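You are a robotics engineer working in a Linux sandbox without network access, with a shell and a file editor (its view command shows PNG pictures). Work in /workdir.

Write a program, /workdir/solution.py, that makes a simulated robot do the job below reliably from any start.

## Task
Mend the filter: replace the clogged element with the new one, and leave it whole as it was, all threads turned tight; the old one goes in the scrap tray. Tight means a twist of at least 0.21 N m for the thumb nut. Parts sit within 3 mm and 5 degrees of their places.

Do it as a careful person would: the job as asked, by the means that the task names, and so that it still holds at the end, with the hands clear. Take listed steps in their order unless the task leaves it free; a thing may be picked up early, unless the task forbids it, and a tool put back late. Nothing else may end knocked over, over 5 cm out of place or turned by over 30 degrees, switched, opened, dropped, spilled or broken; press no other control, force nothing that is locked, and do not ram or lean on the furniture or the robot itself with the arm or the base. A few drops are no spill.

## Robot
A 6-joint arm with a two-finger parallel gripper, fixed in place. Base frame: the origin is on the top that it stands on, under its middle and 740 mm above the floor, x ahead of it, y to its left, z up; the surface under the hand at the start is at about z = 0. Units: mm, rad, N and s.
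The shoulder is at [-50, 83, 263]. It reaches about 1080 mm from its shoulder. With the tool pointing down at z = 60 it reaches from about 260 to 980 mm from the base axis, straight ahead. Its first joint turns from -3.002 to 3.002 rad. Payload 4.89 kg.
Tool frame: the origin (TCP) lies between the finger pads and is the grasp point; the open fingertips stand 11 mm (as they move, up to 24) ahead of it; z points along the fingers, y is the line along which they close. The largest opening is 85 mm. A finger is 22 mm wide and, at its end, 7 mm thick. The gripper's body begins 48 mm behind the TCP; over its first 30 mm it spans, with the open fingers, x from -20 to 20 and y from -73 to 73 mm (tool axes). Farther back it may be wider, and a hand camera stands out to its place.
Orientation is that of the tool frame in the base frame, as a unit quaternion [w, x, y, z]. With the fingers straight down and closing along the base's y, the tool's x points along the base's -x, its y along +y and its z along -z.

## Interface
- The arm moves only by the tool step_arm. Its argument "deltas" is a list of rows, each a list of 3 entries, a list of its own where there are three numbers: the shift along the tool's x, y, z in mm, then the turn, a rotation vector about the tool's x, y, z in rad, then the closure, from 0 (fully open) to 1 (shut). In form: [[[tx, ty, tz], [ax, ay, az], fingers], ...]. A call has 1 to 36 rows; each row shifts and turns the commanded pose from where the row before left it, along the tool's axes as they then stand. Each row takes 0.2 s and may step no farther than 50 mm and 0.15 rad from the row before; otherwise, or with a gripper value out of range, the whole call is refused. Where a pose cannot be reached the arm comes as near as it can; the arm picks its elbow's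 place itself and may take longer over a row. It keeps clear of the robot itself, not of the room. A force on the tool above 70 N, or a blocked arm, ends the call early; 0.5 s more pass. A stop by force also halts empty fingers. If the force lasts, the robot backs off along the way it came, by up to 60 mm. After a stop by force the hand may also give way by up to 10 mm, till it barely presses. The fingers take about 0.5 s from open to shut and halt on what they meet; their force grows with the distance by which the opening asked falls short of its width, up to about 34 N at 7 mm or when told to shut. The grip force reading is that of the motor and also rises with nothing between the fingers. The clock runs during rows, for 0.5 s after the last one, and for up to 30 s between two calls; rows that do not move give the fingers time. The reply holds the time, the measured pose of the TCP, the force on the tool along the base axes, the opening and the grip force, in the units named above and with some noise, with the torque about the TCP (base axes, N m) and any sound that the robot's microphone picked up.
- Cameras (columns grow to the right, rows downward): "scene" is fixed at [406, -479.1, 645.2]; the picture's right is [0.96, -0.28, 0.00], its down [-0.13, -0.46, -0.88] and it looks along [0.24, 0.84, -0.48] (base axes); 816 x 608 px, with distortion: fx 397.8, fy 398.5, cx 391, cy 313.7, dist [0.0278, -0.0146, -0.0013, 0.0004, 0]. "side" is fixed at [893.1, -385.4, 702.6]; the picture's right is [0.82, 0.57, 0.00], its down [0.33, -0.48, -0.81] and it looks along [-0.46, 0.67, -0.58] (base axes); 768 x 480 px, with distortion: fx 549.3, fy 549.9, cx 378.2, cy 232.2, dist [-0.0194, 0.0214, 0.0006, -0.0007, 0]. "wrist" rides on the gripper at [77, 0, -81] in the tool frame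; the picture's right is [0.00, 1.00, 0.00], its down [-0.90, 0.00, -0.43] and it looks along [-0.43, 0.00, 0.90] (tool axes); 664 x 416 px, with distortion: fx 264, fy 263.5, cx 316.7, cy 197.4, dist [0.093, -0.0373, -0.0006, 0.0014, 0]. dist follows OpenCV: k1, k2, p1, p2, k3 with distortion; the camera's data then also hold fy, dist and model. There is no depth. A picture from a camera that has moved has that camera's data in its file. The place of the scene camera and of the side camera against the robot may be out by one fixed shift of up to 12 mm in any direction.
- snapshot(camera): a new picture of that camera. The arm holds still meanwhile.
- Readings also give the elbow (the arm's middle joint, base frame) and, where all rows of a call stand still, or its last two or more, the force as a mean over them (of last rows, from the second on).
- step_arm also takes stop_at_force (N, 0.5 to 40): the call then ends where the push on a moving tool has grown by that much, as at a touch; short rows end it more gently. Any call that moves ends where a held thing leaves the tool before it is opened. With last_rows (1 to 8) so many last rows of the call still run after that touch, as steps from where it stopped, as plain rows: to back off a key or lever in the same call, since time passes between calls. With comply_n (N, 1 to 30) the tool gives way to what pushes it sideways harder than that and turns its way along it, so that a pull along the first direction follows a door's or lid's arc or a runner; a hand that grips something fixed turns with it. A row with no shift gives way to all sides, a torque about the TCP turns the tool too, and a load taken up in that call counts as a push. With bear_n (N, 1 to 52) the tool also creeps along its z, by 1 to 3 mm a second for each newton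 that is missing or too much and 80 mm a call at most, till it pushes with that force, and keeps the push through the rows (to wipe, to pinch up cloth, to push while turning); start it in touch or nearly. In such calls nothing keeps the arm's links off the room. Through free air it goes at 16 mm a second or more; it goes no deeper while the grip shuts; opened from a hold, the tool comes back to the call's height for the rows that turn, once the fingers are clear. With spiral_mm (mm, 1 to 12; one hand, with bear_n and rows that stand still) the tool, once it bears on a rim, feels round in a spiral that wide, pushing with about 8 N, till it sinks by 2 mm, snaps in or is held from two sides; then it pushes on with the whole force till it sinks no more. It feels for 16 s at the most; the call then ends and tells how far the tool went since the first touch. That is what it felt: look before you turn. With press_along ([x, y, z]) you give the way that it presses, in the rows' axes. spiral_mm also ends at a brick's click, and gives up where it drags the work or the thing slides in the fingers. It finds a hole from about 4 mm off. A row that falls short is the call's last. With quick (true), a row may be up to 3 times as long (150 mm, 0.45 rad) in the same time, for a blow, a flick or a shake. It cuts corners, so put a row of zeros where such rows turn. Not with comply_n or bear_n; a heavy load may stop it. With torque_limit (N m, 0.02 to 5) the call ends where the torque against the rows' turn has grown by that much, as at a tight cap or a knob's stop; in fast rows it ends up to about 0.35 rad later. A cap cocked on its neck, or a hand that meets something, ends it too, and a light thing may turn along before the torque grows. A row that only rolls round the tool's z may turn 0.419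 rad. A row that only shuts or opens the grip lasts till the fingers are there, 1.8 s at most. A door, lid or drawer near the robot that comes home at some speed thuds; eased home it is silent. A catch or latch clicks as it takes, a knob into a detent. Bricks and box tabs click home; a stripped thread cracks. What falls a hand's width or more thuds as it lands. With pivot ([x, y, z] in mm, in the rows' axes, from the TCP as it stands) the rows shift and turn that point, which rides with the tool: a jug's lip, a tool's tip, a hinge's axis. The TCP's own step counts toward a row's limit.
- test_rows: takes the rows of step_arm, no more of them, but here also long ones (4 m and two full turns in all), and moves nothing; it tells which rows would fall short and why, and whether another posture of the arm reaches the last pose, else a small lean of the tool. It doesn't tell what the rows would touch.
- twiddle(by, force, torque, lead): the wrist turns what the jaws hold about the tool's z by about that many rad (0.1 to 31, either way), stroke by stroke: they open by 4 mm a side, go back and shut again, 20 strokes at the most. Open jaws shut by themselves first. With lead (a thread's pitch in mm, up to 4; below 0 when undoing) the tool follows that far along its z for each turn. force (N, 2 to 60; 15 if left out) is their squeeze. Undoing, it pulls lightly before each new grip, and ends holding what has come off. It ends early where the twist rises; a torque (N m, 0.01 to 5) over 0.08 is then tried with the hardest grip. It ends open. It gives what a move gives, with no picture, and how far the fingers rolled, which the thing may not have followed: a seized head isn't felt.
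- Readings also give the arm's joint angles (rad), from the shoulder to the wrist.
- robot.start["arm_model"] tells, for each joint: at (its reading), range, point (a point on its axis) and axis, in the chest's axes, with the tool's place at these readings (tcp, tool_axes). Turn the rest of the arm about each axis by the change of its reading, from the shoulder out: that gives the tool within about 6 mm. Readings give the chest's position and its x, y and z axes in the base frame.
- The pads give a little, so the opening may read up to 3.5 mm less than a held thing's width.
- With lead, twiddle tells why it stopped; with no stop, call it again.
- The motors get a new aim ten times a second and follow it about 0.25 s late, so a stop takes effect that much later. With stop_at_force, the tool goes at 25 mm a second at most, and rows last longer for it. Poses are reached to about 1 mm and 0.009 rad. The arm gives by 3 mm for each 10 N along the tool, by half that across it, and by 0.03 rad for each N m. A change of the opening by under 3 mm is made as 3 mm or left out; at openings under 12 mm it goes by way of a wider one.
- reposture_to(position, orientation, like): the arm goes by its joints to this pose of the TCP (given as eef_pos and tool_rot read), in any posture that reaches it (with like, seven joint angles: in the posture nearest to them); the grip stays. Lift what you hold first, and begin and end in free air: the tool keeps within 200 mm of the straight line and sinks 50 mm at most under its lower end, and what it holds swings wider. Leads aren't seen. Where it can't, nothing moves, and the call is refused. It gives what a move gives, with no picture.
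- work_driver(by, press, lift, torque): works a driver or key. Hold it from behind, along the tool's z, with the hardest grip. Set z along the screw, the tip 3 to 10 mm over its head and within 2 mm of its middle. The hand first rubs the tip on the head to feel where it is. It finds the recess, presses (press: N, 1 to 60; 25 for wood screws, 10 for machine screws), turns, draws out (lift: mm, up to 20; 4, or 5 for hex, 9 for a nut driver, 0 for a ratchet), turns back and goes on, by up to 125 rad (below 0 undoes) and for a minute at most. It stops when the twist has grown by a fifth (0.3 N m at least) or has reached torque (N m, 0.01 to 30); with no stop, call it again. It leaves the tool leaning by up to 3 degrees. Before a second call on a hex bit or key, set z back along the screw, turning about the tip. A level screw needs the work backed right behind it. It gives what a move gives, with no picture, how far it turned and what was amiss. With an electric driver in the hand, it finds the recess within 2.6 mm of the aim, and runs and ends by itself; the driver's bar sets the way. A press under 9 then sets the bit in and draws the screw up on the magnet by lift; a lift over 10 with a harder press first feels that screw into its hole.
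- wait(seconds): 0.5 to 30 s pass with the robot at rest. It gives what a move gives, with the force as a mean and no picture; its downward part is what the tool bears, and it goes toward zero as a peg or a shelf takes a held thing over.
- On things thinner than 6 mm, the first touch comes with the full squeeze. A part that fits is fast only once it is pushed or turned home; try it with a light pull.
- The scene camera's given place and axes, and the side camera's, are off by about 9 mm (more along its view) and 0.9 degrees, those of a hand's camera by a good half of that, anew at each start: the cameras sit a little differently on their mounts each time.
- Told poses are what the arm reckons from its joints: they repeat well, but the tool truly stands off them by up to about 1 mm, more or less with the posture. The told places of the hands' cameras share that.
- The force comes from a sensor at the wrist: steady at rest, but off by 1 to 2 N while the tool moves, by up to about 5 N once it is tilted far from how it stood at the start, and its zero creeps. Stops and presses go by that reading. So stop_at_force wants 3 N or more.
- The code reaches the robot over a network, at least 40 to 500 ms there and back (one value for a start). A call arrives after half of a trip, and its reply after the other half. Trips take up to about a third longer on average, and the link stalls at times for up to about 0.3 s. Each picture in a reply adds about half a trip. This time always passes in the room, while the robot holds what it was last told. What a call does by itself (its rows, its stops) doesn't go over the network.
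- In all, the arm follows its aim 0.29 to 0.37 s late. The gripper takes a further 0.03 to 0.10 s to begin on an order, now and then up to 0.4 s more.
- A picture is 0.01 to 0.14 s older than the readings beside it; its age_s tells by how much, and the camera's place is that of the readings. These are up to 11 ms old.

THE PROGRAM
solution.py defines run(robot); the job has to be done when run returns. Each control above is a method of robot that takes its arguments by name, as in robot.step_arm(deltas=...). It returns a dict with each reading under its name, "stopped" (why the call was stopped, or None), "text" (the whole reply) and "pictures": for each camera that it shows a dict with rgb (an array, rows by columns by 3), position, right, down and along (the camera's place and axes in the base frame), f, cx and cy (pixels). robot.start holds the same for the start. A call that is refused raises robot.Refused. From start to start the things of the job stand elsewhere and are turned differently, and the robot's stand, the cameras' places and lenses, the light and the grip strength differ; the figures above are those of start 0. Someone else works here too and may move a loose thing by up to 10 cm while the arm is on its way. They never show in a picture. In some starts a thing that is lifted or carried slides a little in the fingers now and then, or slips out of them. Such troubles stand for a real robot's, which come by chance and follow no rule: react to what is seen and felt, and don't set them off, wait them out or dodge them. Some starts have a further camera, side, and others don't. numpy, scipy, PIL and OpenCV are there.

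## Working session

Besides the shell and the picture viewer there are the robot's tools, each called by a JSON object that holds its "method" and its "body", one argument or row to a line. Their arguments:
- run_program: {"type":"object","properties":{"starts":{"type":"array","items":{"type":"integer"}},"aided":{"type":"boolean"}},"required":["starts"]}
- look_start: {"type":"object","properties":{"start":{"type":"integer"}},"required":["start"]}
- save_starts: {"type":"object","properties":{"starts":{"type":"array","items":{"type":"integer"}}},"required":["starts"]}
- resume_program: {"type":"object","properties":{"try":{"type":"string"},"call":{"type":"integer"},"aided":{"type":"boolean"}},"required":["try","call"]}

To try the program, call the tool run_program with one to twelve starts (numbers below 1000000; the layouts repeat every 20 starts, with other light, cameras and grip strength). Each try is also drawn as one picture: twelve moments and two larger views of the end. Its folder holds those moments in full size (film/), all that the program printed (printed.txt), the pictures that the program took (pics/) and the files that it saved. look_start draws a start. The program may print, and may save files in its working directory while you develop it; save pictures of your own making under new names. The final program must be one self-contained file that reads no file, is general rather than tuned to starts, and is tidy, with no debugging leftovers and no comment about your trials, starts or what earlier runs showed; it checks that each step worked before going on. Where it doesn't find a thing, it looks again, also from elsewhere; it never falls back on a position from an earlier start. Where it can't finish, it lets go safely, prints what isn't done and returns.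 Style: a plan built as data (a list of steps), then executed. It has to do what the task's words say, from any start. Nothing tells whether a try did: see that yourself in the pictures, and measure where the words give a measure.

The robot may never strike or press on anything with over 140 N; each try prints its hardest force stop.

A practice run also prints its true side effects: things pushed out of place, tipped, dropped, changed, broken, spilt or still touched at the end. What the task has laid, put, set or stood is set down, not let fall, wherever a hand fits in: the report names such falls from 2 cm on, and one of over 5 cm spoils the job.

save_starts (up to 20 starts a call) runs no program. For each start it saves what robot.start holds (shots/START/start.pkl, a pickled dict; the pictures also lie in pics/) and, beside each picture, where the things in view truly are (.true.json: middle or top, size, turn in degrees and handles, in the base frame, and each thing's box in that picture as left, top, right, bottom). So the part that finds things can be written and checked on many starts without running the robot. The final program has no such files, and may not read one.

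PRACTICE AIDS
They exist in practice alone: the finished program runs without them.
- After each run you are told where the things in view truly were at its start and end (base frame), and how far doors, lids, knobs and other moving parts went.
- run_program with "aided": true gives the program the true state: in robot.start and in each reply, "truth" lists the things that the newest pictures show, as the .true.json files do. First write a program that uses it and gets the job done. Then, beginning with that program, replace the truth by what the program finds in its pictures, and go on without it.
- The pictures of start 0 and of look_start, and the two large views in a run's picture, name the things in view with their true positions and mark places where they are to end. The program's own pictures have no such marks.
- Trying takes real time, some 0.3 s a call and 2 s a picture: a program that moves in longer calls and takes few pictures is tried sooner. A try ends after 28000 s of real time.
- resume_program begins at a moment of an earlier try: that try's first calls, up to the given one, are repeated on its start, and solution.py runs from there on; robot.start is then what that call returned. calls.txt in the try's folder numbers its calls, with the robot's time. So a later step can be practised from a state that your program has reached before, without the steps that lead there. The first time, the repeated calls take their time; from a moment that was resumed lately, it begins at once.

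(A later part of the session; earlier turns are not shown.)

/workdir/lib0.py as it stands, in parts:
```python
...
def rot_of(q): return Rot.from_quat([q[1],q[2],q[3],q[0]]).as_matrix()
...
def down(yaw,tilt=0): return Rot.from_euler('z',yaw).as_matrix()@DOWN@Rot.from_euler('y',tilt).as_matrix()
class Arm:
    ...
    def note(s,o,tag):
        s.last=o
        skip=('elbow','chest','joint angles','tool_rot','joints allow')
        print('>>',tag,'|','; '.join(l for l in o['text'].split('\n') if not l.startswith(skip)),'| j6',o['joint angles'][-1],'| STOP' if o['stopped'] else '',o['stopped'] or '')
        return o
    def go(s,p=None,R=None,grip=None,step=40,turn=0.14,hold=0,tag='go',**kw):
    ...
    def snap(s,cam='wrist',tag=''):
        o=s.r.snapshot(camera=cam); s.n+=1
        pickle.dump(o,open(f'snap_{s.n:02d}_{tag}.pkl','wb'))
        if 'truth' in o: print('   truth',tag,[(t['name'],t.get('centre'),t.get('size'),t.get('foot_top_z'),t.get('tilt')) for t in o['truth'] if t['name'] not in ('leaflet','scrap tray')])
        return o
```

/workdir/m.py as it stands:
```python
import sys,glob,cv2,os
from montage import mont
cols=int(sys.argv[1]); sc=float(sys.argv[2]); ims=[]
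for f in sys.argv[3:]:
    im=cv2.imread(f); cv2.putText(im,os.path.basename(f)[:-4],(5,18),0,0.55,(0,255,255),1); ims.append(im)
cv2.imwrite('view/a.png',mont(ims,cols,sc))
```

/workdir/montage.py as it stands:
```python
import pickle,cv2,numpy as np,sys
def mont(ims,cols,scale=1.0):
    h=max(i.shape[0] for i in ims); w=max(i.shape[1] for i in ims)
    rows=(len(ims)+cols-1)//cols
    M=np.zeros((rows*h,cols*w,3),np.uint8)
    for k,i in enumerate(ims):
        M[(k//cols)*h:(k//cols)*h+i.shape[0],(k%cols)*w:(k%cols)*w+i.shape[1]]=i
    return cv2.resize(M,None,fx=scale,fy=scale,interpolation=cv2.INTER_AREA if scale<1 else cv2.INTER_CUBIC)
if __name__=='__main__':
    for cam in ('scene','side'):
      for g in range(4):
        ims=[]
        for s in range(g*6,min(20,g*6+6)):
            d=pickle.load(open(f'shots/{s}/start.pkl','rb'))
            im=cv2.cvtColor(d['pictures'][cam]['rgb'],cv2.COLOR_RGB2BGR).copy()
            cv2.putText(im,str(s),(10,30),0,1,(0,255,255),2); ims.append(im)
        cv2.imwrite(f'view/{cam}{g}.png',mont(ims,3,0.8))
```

{"method": "resume_program", "body": {
  "try": "002_start0",
  "call": 15,
  "aided": true
}}

```text
start 0: the program ran to its end; ended at 425 s after 56 calls; force stops 0; side effects: none; picture: runs/003_start0/film.png
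truly, at the start (base frame, mm): new element middle [617.0, 298.0, 25.0], turned -60.0 degrees; filter housing middle [500.0, 190.0, 73.0], turned 0.0 degrees; sealing collar middle [500.0, 190.0, 116.0], turned 0.0 degrees; thumb nut middle [500.0, 190.0, 129.0], turned 0.0 degrees; scrap tray top [600.0, 83.0, 4.0], turned 42.0 degrees; leaflet middle [509.0, 455.0, 133.0], turned -3.0 degrees
truly, at the end (base frame, mm): new element middle [617.0, 298.0, 25.0], turned -60.0 degrees; magnet ring middle [500.0, 190.0, 96.0], turned 0.0 degrees; filter housing middle [380.0, 180.0, 39.0], turned 0.0 degrees; sealing collar middle [400.0, 61.0, 5.0], turned 0.0 degrees; thumb nut middle [480.0, 40.0, 9.0], turned -65.0 degrees; clogged element middle [500.0, 190.0, 65.0], turned 0.0 degrees; scrap tray top [600.0, 83.0, 4.0], turned 42.0 degrees; scrap tray middle [600.0, 83.0, 15.0], turned -138.0 degrees; leaflet middle [509.0, 455.0, 133.0], turned -3.0 degrees
00. 190. 165.] | t: 419.1; eef_pos: [500.3, 190.7, 164.1]; contact_force: [-0.1, -0.3, 0.9]; ft_torque: [0.04, -0.02, 0.0]; gripper_width: 85.3; finger_force: 0.0 | j6 0.127  
   truth inside [('new element', [617.0, 298.0, 25.0], [42.0, 42.0, 50.0], [0.0, 50.0], 0), ('magnet ring', [500.0, 190.0, 96.0], [32.0, 32.0, 12.0], [90.0, 102.0], 0), ('filter housing', [380.0, 180.0, 39.0], [58.0, 58.0, 78.0], [0.0, 78.0], 0), ('sealing collar', [400.0, 61.0, 5.0], [26.0, 26.0, 9.0], [0.0, 9.0], 0), ('thumb nut', [480.0, 40.0, 9.0], [32.0, 32.0, 17.0], [0.0, 17.0], 0), ('clogged element', [500.0, 190.0, 65.0], [42.0, 42.0, 50.0], [40.0, 90.0], 0)]
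   truth inside [('new element', [617.0, 298.0, 25.0], [42.0, 42.0, 50.0], [0.0, 50.0], 0), ('magnet ring', [500.0, 190.0, 96.0], [32.0, 32.0, 12.0], [90.0, 102.0], 0), ('filter housing', [380.0, 180.0, 39.0], [58.0, 58.0, 78.0], [0.0, 78.0], 0), ('sealing collar', [400.0, 61.0, 5.0], [26.0, 26.0, 9.0], [0.0, 9.0], 0), ('thumb nut', [480.0, 40.0, 9.0], [32.0, 32.0, 17.0], [0.0, 17.0], 0), ('clogged element', [500.0, 190.0, 65.0], [42.0, 42.0, 50.0], [40.0, 90.0], 0)]
>> go [500. 190. 135.] | t: 421.6; eef_pos: [500.6, 190.9, 134.2]; contact_force: [0.2, 0.3, 0.6]; ft_torque: [-0.03, 0.03, 0.0]; gripper_width: 85.3; finger_force: 0.1 | j6 0.127  
   truth inside2 [('new element', [617.0, 298.0, 25.0], [42.0, 42.0, 50.0], [0.0, 50.0], 0), ('magnet ring', [500.0, 190.0, 96.0], [32.0, 32.0, 12.0], [90.0, 102.0], 0), ('filter housing', [380.0, 180.0, 39.0], [58.0, 58.0, 78.0], [0.0, 78.0], 0), ('sealing collar', [400.0, 61.0, 5.0], [26.0, 26.0, 9.0], [0.0, 9.0], 0), ('thumb nut', [480.0, 40.0, 9.0], [32.0, 32.0, 17.0], [0.0, 17.0], 0), ('clogged element', [500.0, 190.0, 65.0], [42.0, 42.0, 50.0], [40.0, 90.0], 0), ('torch', [880.0, 15.0, 22.0], [167.0, 44.0, 44.0], [0.0, 44.0], 0)]
>> go [440. 190. 135.] | t: 423.7; eef_pos: [440.2, 190.2, 134.1]; contact_force: [0.0, 0.1, 0.6]; ft_torque: [-0.01, 0.0, -0.02]; gripper_width: 85.3; finger_force: 0.1 | j6 0.147  
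   truth inside3 [('new element', [617.0, 298.0, 25.0], [42.0, 42.0, 50.0], [0.0, 50.0], 0), ('magnet ring', [500.0, 190.0, 96.0], [32.0, 32.0, 12.0], [90.0, 102.0], 0), ('filter housing', [380.0, 180.0, 39.0], [58.0, 58.0, 78.0], [0.0, 78.0], 0), ('sealing collar', [400.0, 61.0, 5.0], [26.0, 26.0, 9.0], [0.0, 9.0], 0), ('thumb nut', [480.0, 40.0, 9.0], [32.0, 32.0, 17.0], [0.0, 17.0], 0), ('clogged element', [500.0, 190.0, 65.0], [42.0, 42.0, 50.0], [40.0, 90.0], 0)]
```

```bash
cd /workdir; grep -v '^   truth' runs/003_start0/printed.txt | cut -c1-330; grep -o "truth [a-z_]* \|('thumb nut[^)]*)\|('sealing[^)]*)" runs/003_start0/printed.txt | head -14; ls runs/003_start0/pics/*.png | tr '\n' ' '; python3 m.py 3 0.95 $(ls runs/003_start0/pics/*_wrist.png | tail -15)
```

```text
>> twiddle | t: 155.2; eef_pos: [501.1, 189.6, 153.8]; contact_force: [0.0, -0.3, 0.3]; mean force: [-0.05, -0.22, -0.12]; ft_torque: [0.04, -0.01, -0.01]; gripper_width: 48.1; finger_force: 0.1; fingers rolled: -12.566; strokes: 5 | j6 -2.66  
>> twiddle | t: 219.8; eef_pos: [500.3, 189.7, 156.4]; contact_force: [-0.1, 0.0, 0.5]; mean force: [-0.15, -0.33, 0.21]; ft_torque: [-0.01, -0.03, 0.0]; gripper_width: 48.1; finger_force: 0.1; fingers rolled: -12.566; strokes: 5 | j6 -2.663  
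>> twiddle | t: 277.5; eef_pos: [500.5, 189.5, 158.0]; contact_force: [-0.3, 0.4, 0.3]; mean force: [-0.09, 0.1, 0.41]; ft_torque: [-0.06, -0.04, 0.0]; gripper_width: 48.1; finger_force: 0.0; fingers rolled: -3.875; strokes: 6; stopped: it turns too hard, or the strokes slip, at about 0.55 N m | j6 0.454 | STOP it turns too hard
>> twiddle | t: 342.7; eef_pos: [500.6, 189.4, 159.0]; contact_force: [-0.1, -0.1, 0.5]; mean force: [-0.12, -0.16, 0.4]; ft_torque: [0.03, -0.02, -0.01]; gripper_width: 47.5; finger_force: 0.2; fingers rolled: -5.812; strokes: 7 | j6 0.97  
>> go [500.6 189.4 189. ] | t: 345.2; eef_pos: [500.5, 189.1, 189.3]; contact_force: [-0.3, -0.4, -0.5]; ft_torque: [0.06, -0.05, 0.0]; gripper_width: 32.1; finger_force: 33.5 | j6 0.97  
>> go [500.6 189.4 189. ] | t: 347.8; eef_pos: [500.9, 189.3, 189.0]; contact_force: [0.0, 0.0, -0.6]; ft_torque: [0.02, -0.01, 0.0]; gripper_width: 32.1; finger_force: 33.8 | j6 0.124  
>> go [500.6 189.4 260. ] | t: 349.9; eef_pos: [500.7, 189.4, 260.3]; contact_force: [-0.1, 0.0, -0.7]; ft_torque: [0.0, -0.02, -0.02]; gripper_width: 32.1; finger_force: 33.9 | j6 0.126  
>> go [480.  40. 260.] | t: 351.8; eef_pos: [479.9, 40.1, 260.9]; contact_force: [-0.3, -0.1, -0.5]; ft_torque: [0.0, -0.04, -0.01]; gripper_width: 32.1; finger_force: 33.9 | j6 -0.225  
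>> go [480.  40.  34.] | t: 354.0; eef_pos: [480.2, 39.1, 35.1]; contact_force: [0.1, -0.7, 0.3]; ft_torque: [0.1, -0.01, 0.0]; gripper_width: 32.1; finger_force: 33.8 | j6 -0.229  
>> go [480.  40.  18.] | t: 356.2; eef_pos: [480.5, 39.0, 30.9]; contact_force: [0.1, -0.6, 0.8]; ft_torque: [0.11, 0.01, 0.01]; gripper_width: 32.1; finger_force: 33.8; stopped in row 6: the force on the tool changed by as much as was asked; the commanded pose now lies on the row's line, as far along as the tool got | j6 -0.229
>> go [480.5  39.   30.9] | t: 358.1; eef_pos: [480.5, 39.0, 30.9]; contact_force: [0.4, -0.4, 0.8]; mean force: [0.26, -0.36, 0.82]; ft_torque: [0.06, 0.05, 0.01]; gripper_width: 59.7; finger_force: 0.1 | j6 -0.229  
>> go [480.  40.  66.] | t: 359.4; eef_pos: [480.2, 40.1, 66.1]; contact_force: [-0.1, -0.2, 0.7]; ft_torque: [0.02, -0.03, 0.01]; gripper_width: 59.7; finger_force: 0.1 | j6 -0.225  
>> go [480.  40. 260.] | t: 362.1; eef_pos: [479.8, 40.4, 260.2]; contact_force: [-0.2, 0.2, 0.1]; ft_torque: [-0.02, -0.03, -0.01]; gripper_width: 59.7; finger_force: 0.1 | j6 -0.225  
>> go [500. 190. 260.] | t: 364.1; eef_pos: [499.6, 190.2, 260.1]; contact_force: [0.3, -0.6, 0.3]; ft_torque: [0.11, 0.02, 0.0]; gripper_width: 59.7; finger_force: 0.1 | j6 0.129  
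>> go [500. 190. 165.] | t: 365.7; eef_pos: [499.8, 190.1, 164.8]; contact_force: [-0.2, -0.1, 0.6]; ft_torque: [0.03, -0.03, 0.0]; gripper_width: 50.8; finger_force: 0.1 | j6 0.127  
>> go [500. 190. 138.] | t: 368.0; eef_pos: [499.8, 190.2, 138.2]; contact_force: [0.1, -0.4, 0.3]; ft_torque: [0.04, 0.01, 0.0]; gripper_width: 50.8; finger_force: 0.0 | j6 0.127  
>> go [500. 190. 138.] | t: 370.1; eef_pos: [499.9, 190.2, 138.5]; contact_force: [0.0, -0.2, 0.8]; mean force: [0.06, -0.4, 0.66]; ft_torque: [0.02, -0.02, 0.0]; gripper_width: 25.9; finger_force: 34.0 | j6 0.127  
>> go [500. 190. 175.] | t: 372.6; eef_pos: [499.4, 190.2, 174.8]; contact_force: [-0.1, -0.2, 0.1]; ft_torque: [0.04, -0.02, -0.02]; gripper_width: 25.9; finger_force: 34.0 | j6 0.127  
>> go [500. 190. 260.] | t: 374.9; eef_pos: [499.5, 189.9, 259.9]; contact_force: [-0.2, -0.1, -0.2]; ft_torque: [0.04, -0.03, -0.02]; gripper_width: 25.9; finger_force: 33.8 | j6 0.127  
>> go [400.  60. 260.] | t: 376.9; eef_pos: [400.3, 59.6, 259.3]; contact_force: [0.1, 0.0, 0.0]; ft_torque: [0.0, 0.01, 0.0]; gripper_width: 25.9; finger_force: 34.1 | j6 -0.223  
>> go [400.  60.  34.] | t: 379.3; eef_pos: [400.1, 60.1, 33.5]; contact_force: [0.0, -0.3, 0.1]; ft_torque: [0.05, -0.01, 0.01]; gripper_width: 25.9; finger_force: 33.9 | j6 -0.222  
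>> go [400.  60.  18.] | t: 382.1; eef_pos: [399.9, 60.1, 26.4]; contact_force: [0.0, -0.2, 0.7]; ft_torque: [0.03, 0.01, -0.01]; gripper_width: 25.9; finger_force: 33.8; stopped in row 10: the force on the tool changed by as much as was asked; the commanded pose now lies on the row's line, as far along as the tool got | j6 -0.2
>> go [399.9  60.1  26.4] | t: 383.9; eef_pos: [399.9, 60.2, 26.4]; contact_force: [-0.4, 0.0, 0.5]; mean force: [-0.05, -0.24, 0.74]; ft_torque: [0.01, -0.05, 0.0]; gripper_width: 50.8; finger_force: 0.1 | j6 -0.222  
>> go [400.  60.  66.] | t: 385.2; eef_pos: [399.9, 59.8, 65.5]; contact_force: [-0.1, -0.3, 0.3]; ft_torque: [0.05, -0.03, -0.01]; gripper_width: 50.8; finger_force: 0.1 | j6 -0.222  
>> go [400.  60. 260.] | t: 387.9; eef_pos: [400.5, 59.9, 260.0]; contact_force: [0.1, -0.2, 0.4]; ft_torque: [0.03, 0.0, -0.02]; gripper_width: 50.8; finger_force: 0.0 | j6 -0.222  
>> go [500. 190. 260.] | t: 390.0; eef_pos: [499.7, 190.2, 259.8]; contact_force: [-0.1, -0.3, 0.6]; ft_torque: [0.05, -0.02, -0.02]; gripper_width: 50.8; finger_force: 0.0 | j6 0.129  
>> go [500. 190. 165.] | t: 391.7; eef_pos: [499.5, 190.4, 165.1]; contact_force: [0.2, 0.0, 1.0]; ft_torque: [0.0, 0.02, 0.0]; gripper_width: 84.8; finger_force: 0.1 | j6 0.127  
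>> go [500. 190. 105.] | t: 394.6; eef_pos: [499.9, 189.8, 105.2]; contact_force: [0.1, 0.1, 0.2]; ft_torque: [0.01, 0.01, 0.0]; gripper_width: 84.8; finger_force: 0.0 | j6 0.126  
>> go [500. 190. 105.] | t: 396.9; eef_pos: [499.7, 189.6, 105.3]; contact_force: [0.2, -0.2, 0.4]; mean force: [0.09, -0.27, 0.83]; ft_torque: [0.01, 0.0, 0.0]; gripper_width: 58.1; finger_force: 33.8 | j6 0.126  
>> go [500. 190. 220.] | t: 401.0; eef_pos: [499.4, 189.8, 219.8]; contact_force: [0.2, -0.1, -1.3]; ft_torque: [0.03, 0.03, -0.01]; gripper_width: 58.1; finger_force: 34.1 | j6 0.126  
>> go [500. 190. 260.] | t: 402.9; eef_pos: [499.3, 189.7, 260.5]; contact_force: [0.0, -0.2, -1.2]; ft_torque: [0.03, -0.01, -0.02]; gripper_width: 58.1; finger_force: 34.2 | j6 0.126  
>> go [380. 180. 260.] | t: 404.8; eef_pos: [380.3, 179.4, 260.0]; contact_force: [0.2, -0.3, -1.0]; ft_torque: [0.07, 0.01, 0.0]; gripper_width: 58.1; finger_force: 33.3 | j6 0.14  
>> go [380. 180.  79.] | t: 406.8; eef_pos: [379.0, 179.3, 79.2]; contact_force: [-0.2, -0.5, -0.6]; ft_torque: [0.07, -0.04, 0.0]; gripper_width: 58.1; finger_force: 33.7 | j6 0.14  
>> go [380. 180.  63.] | t: 409.9; eef_pos: [379.5, 179.4, 71.4]; contact_force: [0.6, 0.1, 0.7]; ft_torque: [0.01, 0.07, -0.01]; gripper_width: 58.1; finger_force: 33.4; stopped in row 11: the force on the tool changed by as much as was asked; the commanded pose now lies on the row's line, as far along as the tool got | j6 0.14
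>> go [379.5 179.4  71.4] | t: 411.8; eef_pos: [379.5, 179.4, 71.3]; contact_force: [0.1, 0.1, 1.0]; mean force: [0.12, 0.11, 0.85]; ft_torque: [0.0, 0.02, -0.01]; gripper_width: 85.3; finger_force: 0.0 | j6 0.14  
>> go [380. 180. 111.] | t: 413.1; eef_pos: [380.5, 179.7, 111.0]; contact_force: [-0.1, 0.0, 0.6]; ft_torque: [0.0, -0.02, 0.0]; gripper_width: 85.3; finger_force: 0.0 | j6 0.14  
>> go [380. 180. 260.] | t: 415.6; eef_pos: [380.3, 180.3, 260.1]; contact_force: [-0.1, 0.0, 0.3]; ft_torque: [0.02, -0.03, -0.02]; gripper_width: 85.3; finger_force: 0.0 | j6 0.143  
>> go [500. 190. 260.] | t: 417.4; eef_pos: [500.2, 190.4, 259.4]; contact_force: [-0.1, 0.0, 1.1]; ft_torque: [-0.01, -0.03, 0.01]; gripper_width: 85.3; finger_force: 0.0 | j6 0.127  
>> go [500. 190. 165.] | t: 419.1; eef_pos: [500.3, 190.7, 164.1]; contact_force: [-0.1, -0.3, 0.9]; ft_torque: [0.04, -0.02, 0.0]; gripper_width: 85.3; finger_force: 0.0 | j6 0.127  
>> go [500. 190. 135.] | t: 421.6; eef_pos: [500.6, 190.9, 134.2]; contact_force: [0.2, 0.3, 0.6]; ft_torque: [-0.03, 0.03, 0.0]; gripper_width: 85.3; finger_force: 0.1 | j6 0.127  
>> go [440. 190. 135.] | t: 423.7; eef_pos: [440.2, 190.2, 134.1]; contact_force: [0.0, 0.1, 0.6]; ft_torque: [-0.01, 0.0, -0.02]; gripper_width: 85.3; finger_force: 0.1 | j6 0.147  
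truth off 
('sealing collar', [500.0, 190.0, 117.0], [26.0, 26.0, 9.0], [112.0, 121.0], 0)
('thumb nut', [500.0, 190.0, 137.0], [32.0, 32.0, 17.0], [128.0, 145.0], 0)
truth lifted 
('sealing collar', [500.0, 190.0, 117.0], [26.0, 26.0, 9.0], [112.0, 121.0], 0)
('thumb nut', [500.0, 190.0, 167.0], [32.0, 32.0, 17.0], [158.0, 176.0], 1)
truth parked 
('sealing collar', [500.0, 190.0, 117.0], [26.0, 26.0, 9.0], [112.0, 121.0], 0)
('thumb nut', [480.0, 40.0, 9.0], [32.0, 32.0, 17.0], [0.0, 17.0], 0)
truth collar 
('sealing collar', [500.0, 190.0, 117.0], [26.0, 26.0, 9.0], [112.0, 121.0], 0)
('thumb nut', [480.0, 40.0, 9.0], [32.0, 32.0, 17.0], [0.0, 17.0], 0)
truth collar_g 
('sealing collar', [500.0, 191.0, 117.0], [26.0, 26.0, 9.0], [112.0, 121.0], 0)
runs/003_start0/pics/020_wrist.png runs/003_start0/pics/029_wrist.png runs/003_start0/pics/032_wrist.png runs/003_start0/pics/039_wrist.png runs/003_start0/pics/044_wrist.png runs/003_start0/pics/047_wrist.png runs/003_start0/pics/049_wrist.png runs/003_start0/pics/057_wrist.png runs/003_start0/pics/061_wrist.png runs/003_start0/pics/064_wrist.png runs/003_start0/pics/066_wrist.png runs/003_start0/pics/074_wrist.png runs/003_start0/pics/078_wrist.png runs/003_start0/pics/079_side.png runs/003_start0/pics/081_wrist.png runs/003_start0/pics/083_wrist.png 
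```

View /workdir/view/a.png

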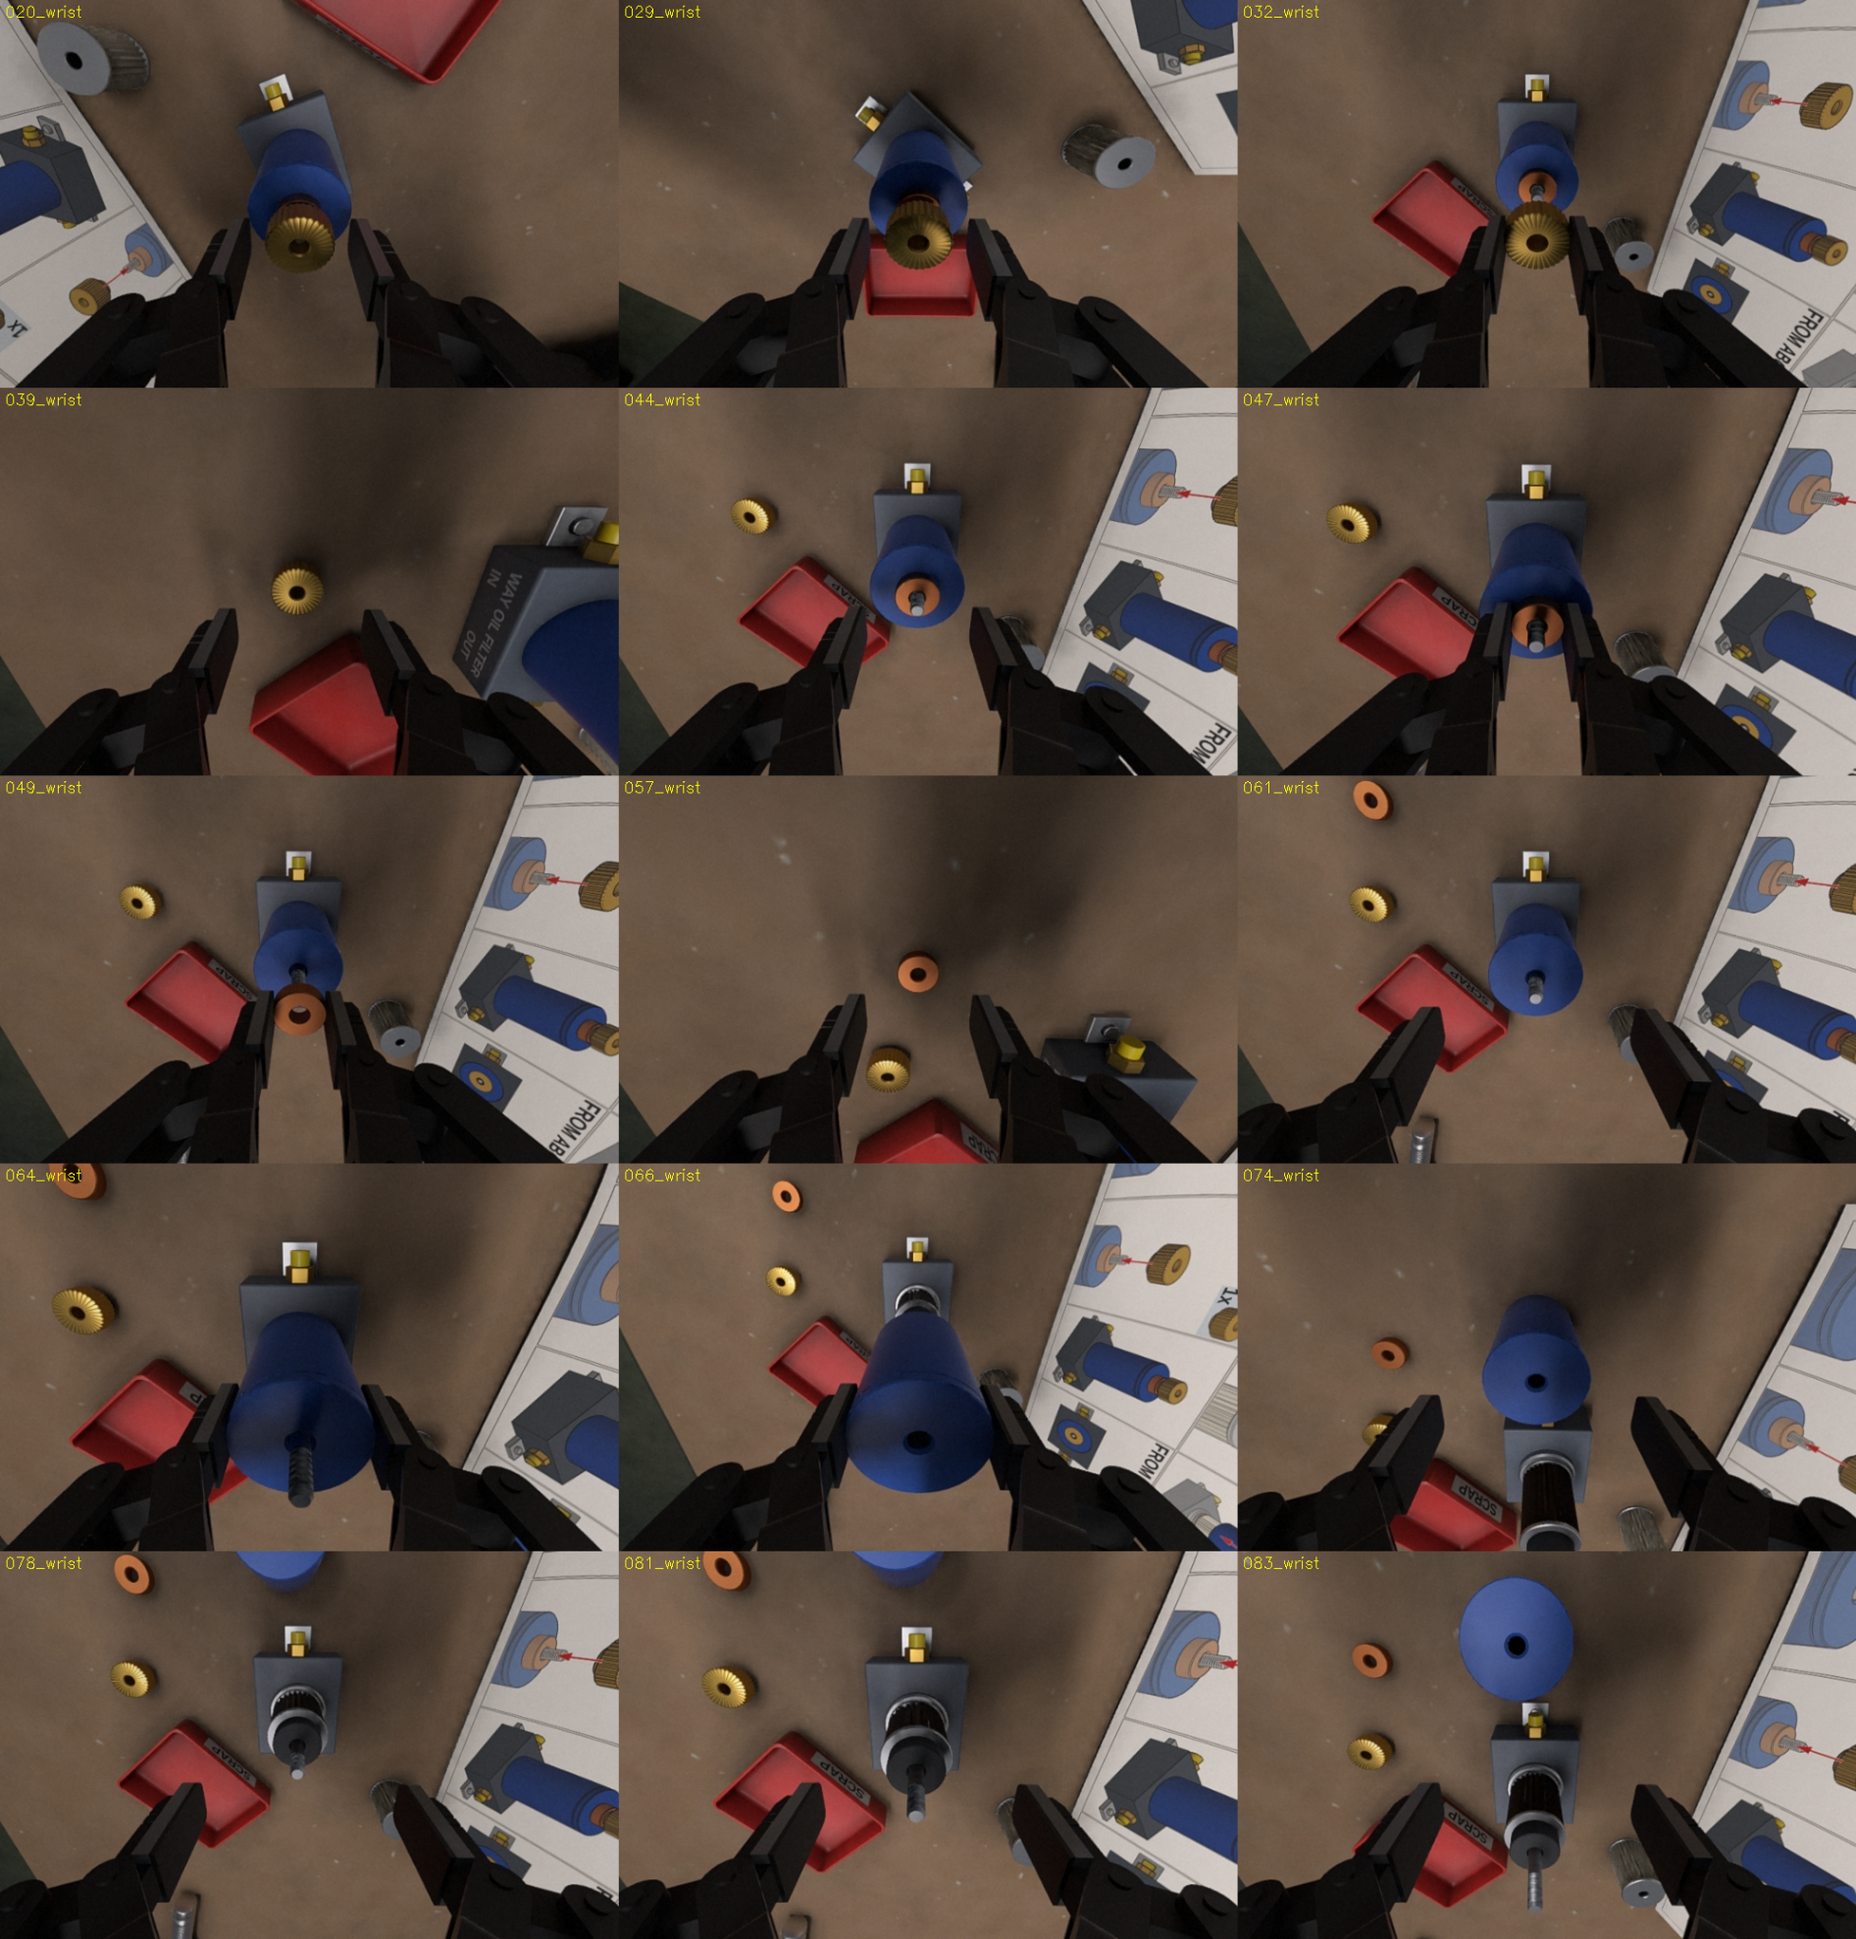

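```bash
cd /workdir; cat >> lib0.py <<'E'
    def roll(s,ang,step=0.41,tag='roll',hold=2,**kw):
        n=int(np.ceil(abs(ang)/step)); rows=[[[0,0,0],[0,0,ang/n],float(s.grip)]]*n+[[[0,0,0],[0,0,0],float(s.grip)]]*hold
        o=s.note(s.r.step_arm(deltas=rows,**kw),tag+' %.2f'%ang)
        if o['stopped']: s.R=rot_of(o['tool_rot'])
        else: s.R=s.R@Rot.from_rotvec([0,0,ang]).as_matrix()
        return o
E
cat lib0.py > solution.py; cat >> solution.py <<'E'
import time
def run(robot):
    a=Arm(robot)
    c=np.array([500,190.])
    t0=time.time()
    a.go([*c,380],down(0)); a.go([*c,175]); a.go([*c,148],grip=0.45,step=10)
    a.go(grip=1,hold=3); a.go(grip=0.45,hold=1)
    a.roll(np.pi/2); a.go(grip=1,hold=3); a.go(grip=0.45,hold=1)
    a.roll(1.0)
    for i in range(9):
        a.go(grip=1,hold=2)
        if i==0:
            for k in range(4): a.roll(-0.1)
            a.roll(-5.0+0.4)
        else:
            a.roll(-2.5); a.roll(-2.5)
        z=a.p[2]
        o=a.go(a.p+[0,0,3.5],hold=3,tag='pull'); print(time.time()-t0)
        if i>3: a.snap(tag='s%d'%i)
        if o['contact_force'][2]>-3: break
        a.go([*c,z+1.0]); a.go(grip=0.5,hold=1); a.roll(5.0,hold=0)
    a.go(a.p+[0,0,20],step=5,stop_at_force=10); a.snap(tag='end')
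E
```

```text
(no output)
```

{"method": "run_program", "body": {
  "starts": [0],
  "aided": true
}}

```text
start 0: the program ran to its end; ended at 155 s after 71 calls; force stops 0; side effects: filter nut is still touched; picture: runs/004_start0/film.png
truly, at the start (base frame, mm): new element middle [617.0, 298.0, 25.0], turned -60.0 degrees; filter housing middle [500.0, 190.0, 73.0], turned 0.0 degrees; sealing collar middle [500.0, 190.0, 116.0], turned 0.0 degrees; thumb nut middle [500.0, 190.0, 129.0], turned 0.0 degrees; scrap tray top [600.0, 83.0, 4.0], turned 42.0 degrees; leaflet middle [509.0, 455.0, 133.0], turned -3.0 degrees
truly, at the end (base frame, mm): new element middle [617.0, 298.0, 25.0], turned -60.0 degrees; filter housing middle [500.0, 190.0, 73.0], turned 0.0 degrees; sealing collar middle [500.0, 190.0, 117.0], turned 0.0 degrees; thumb nut middle [500.0, 191.0, 160.0], turned 134.0 degrees; scrap tray top [600.0, 83.0, 4.0], turned 42.0 degrees; scrap tray middle [600.0, 83.0, 15.0], turned -138.0 degrees; leaflet middle [509.0, 455.0, 133.0], turned -3.0 degrees
58.0, 78.0], [34.0, 112.0], 0), ('sealing collar', [500.0, 190.0, 117.0], [26.0, 26.0, 9.0], [112.0, 121.0], 0), ('thumb nut', [500.0, 190.0, 136.0], [32.0, 32.0, 17.0], [128.0, 145.0], 0)]
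>> go [500. 190. 155.] | t: 136.3; eef_pos: [500.7, 189.5, 155.1]; contact_force: [2.2, -4.1, -0.4]; ft_torque: [-0.01, -0.04, -0.04]; gripper_width: 32.1; finger_force: 33.9 | j6 -2.292  
>> go [500. 190. 155.] | t: 138.4; eef_pos: [500.7, 189.5, 155.0]; contact_force: [0.2, -0.1, 0.0]; mean force: [0.05, -0.1, -0.12]; ft_torque: [0.02, 0.02, -0.02]; gripper_width: 42.9; finger_force: 0.1 | j6 -2.292  
>> roll 5.00 | t: 142.1; eef_pos: [500.4, 190.6, 154.1]; contact_force: [0.2, 0.1, -0.1]; ft_torque: [-0.02, 0.02, -0.02]; gripper_width: 42.9; finger_force: 0.0 | j6 2.709  
>> go [500. 190. 155.] | t: 143.9; eef_pos: [500.9, 190.0, 154.3]; contact_force: [2.6, -0.7, 0.0]; mean force: [2.02, -0.87, -0.03]; ft_torque: [0.03, -0.04, 0.0]; gripper_width: 31.6; finger_force: 33.4 | j6 2.707  
>> roll -2.50 | t: 146.8; eef_pos: [500.0, 189.7, 155.0]; contact_force: [-1.8, -3.7, 0.4]; mean force: [-1.47, -3.54, 0.31]; ft_torque: [0.02, -0.04, -0.03]; gripper_width: 31.6; finger_force: 34.0 | j6 0.202  
>> roll -2.50 | t: 149.6; eef_pos: [500.4, 189.7, 155.1]; contact_force: [1.8, -1.5, 0.1]; mean force: [1.23, -2.19, 0.05]; ft_torque: [-0.04, -0.07, 0.0]; gripper_width: 31.6; finger_force: 33.9 | j6 -2.302  
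>> pull [500.  190.  158.5] | t: 151.5; eef_pos: [500.8, 190.1, 157.6]; contact_force: [0.3, -2.1, -1.6]; mean force: [0.47, -2.28, -1.5]; ft_torque: [-0.09, -0.08, -0.01]; gripper_width: 31.6; finger_force: 33.6 | j6 -2.299  
184.17736196517944
   truth s7 [('new element', [617.0, 298.0, 25.0], [42.0, 42.0, 50.0], [0.0, 50.0], 0), ('filter housing', [500.0, 190.0, 73.0], [58.0, 58.0, 78.0], [34.0, 112.0], 0), ('sealing collar', [500.0, 190.0, 117.0], [26.0, 26.0, 9.0], [112.0, 121.0], 0), ('thumb nut', [500.0, 191.0, 139.0], [32.0, 32.0, 17.0], [131.0, 148.0], 0)]
>> go [500.  190.  178.5] | t: 154.0; eef_pos: [500.7, 190.3, 177.9]; contact_force: [0.1, -0.2, -1.4]; ft_torque: [0.03, 0.0, -0.02]; gripper_width: 31.6; finger_force: 33.4 | j6 -2.297  
   truth end [('new element', [617.0, 298.0, 25.0], [42.0, 42.0, 50.0], [0.0, 50.0], 0), ('filter housing', [500.0, 190.0, 73.0], [58.0, 58.0, 78.0], [34.0, 112.0], 0), ('sealing collar', [500.0, 190.0, 117.0], [26.0, 26.0, 9.0], [112.0, 121.0], 0), ('thumb nut', [500.0, 191.0, 160.0], [32.0, 32.0, 17.0], [151.0, 168.0], 0)]
```

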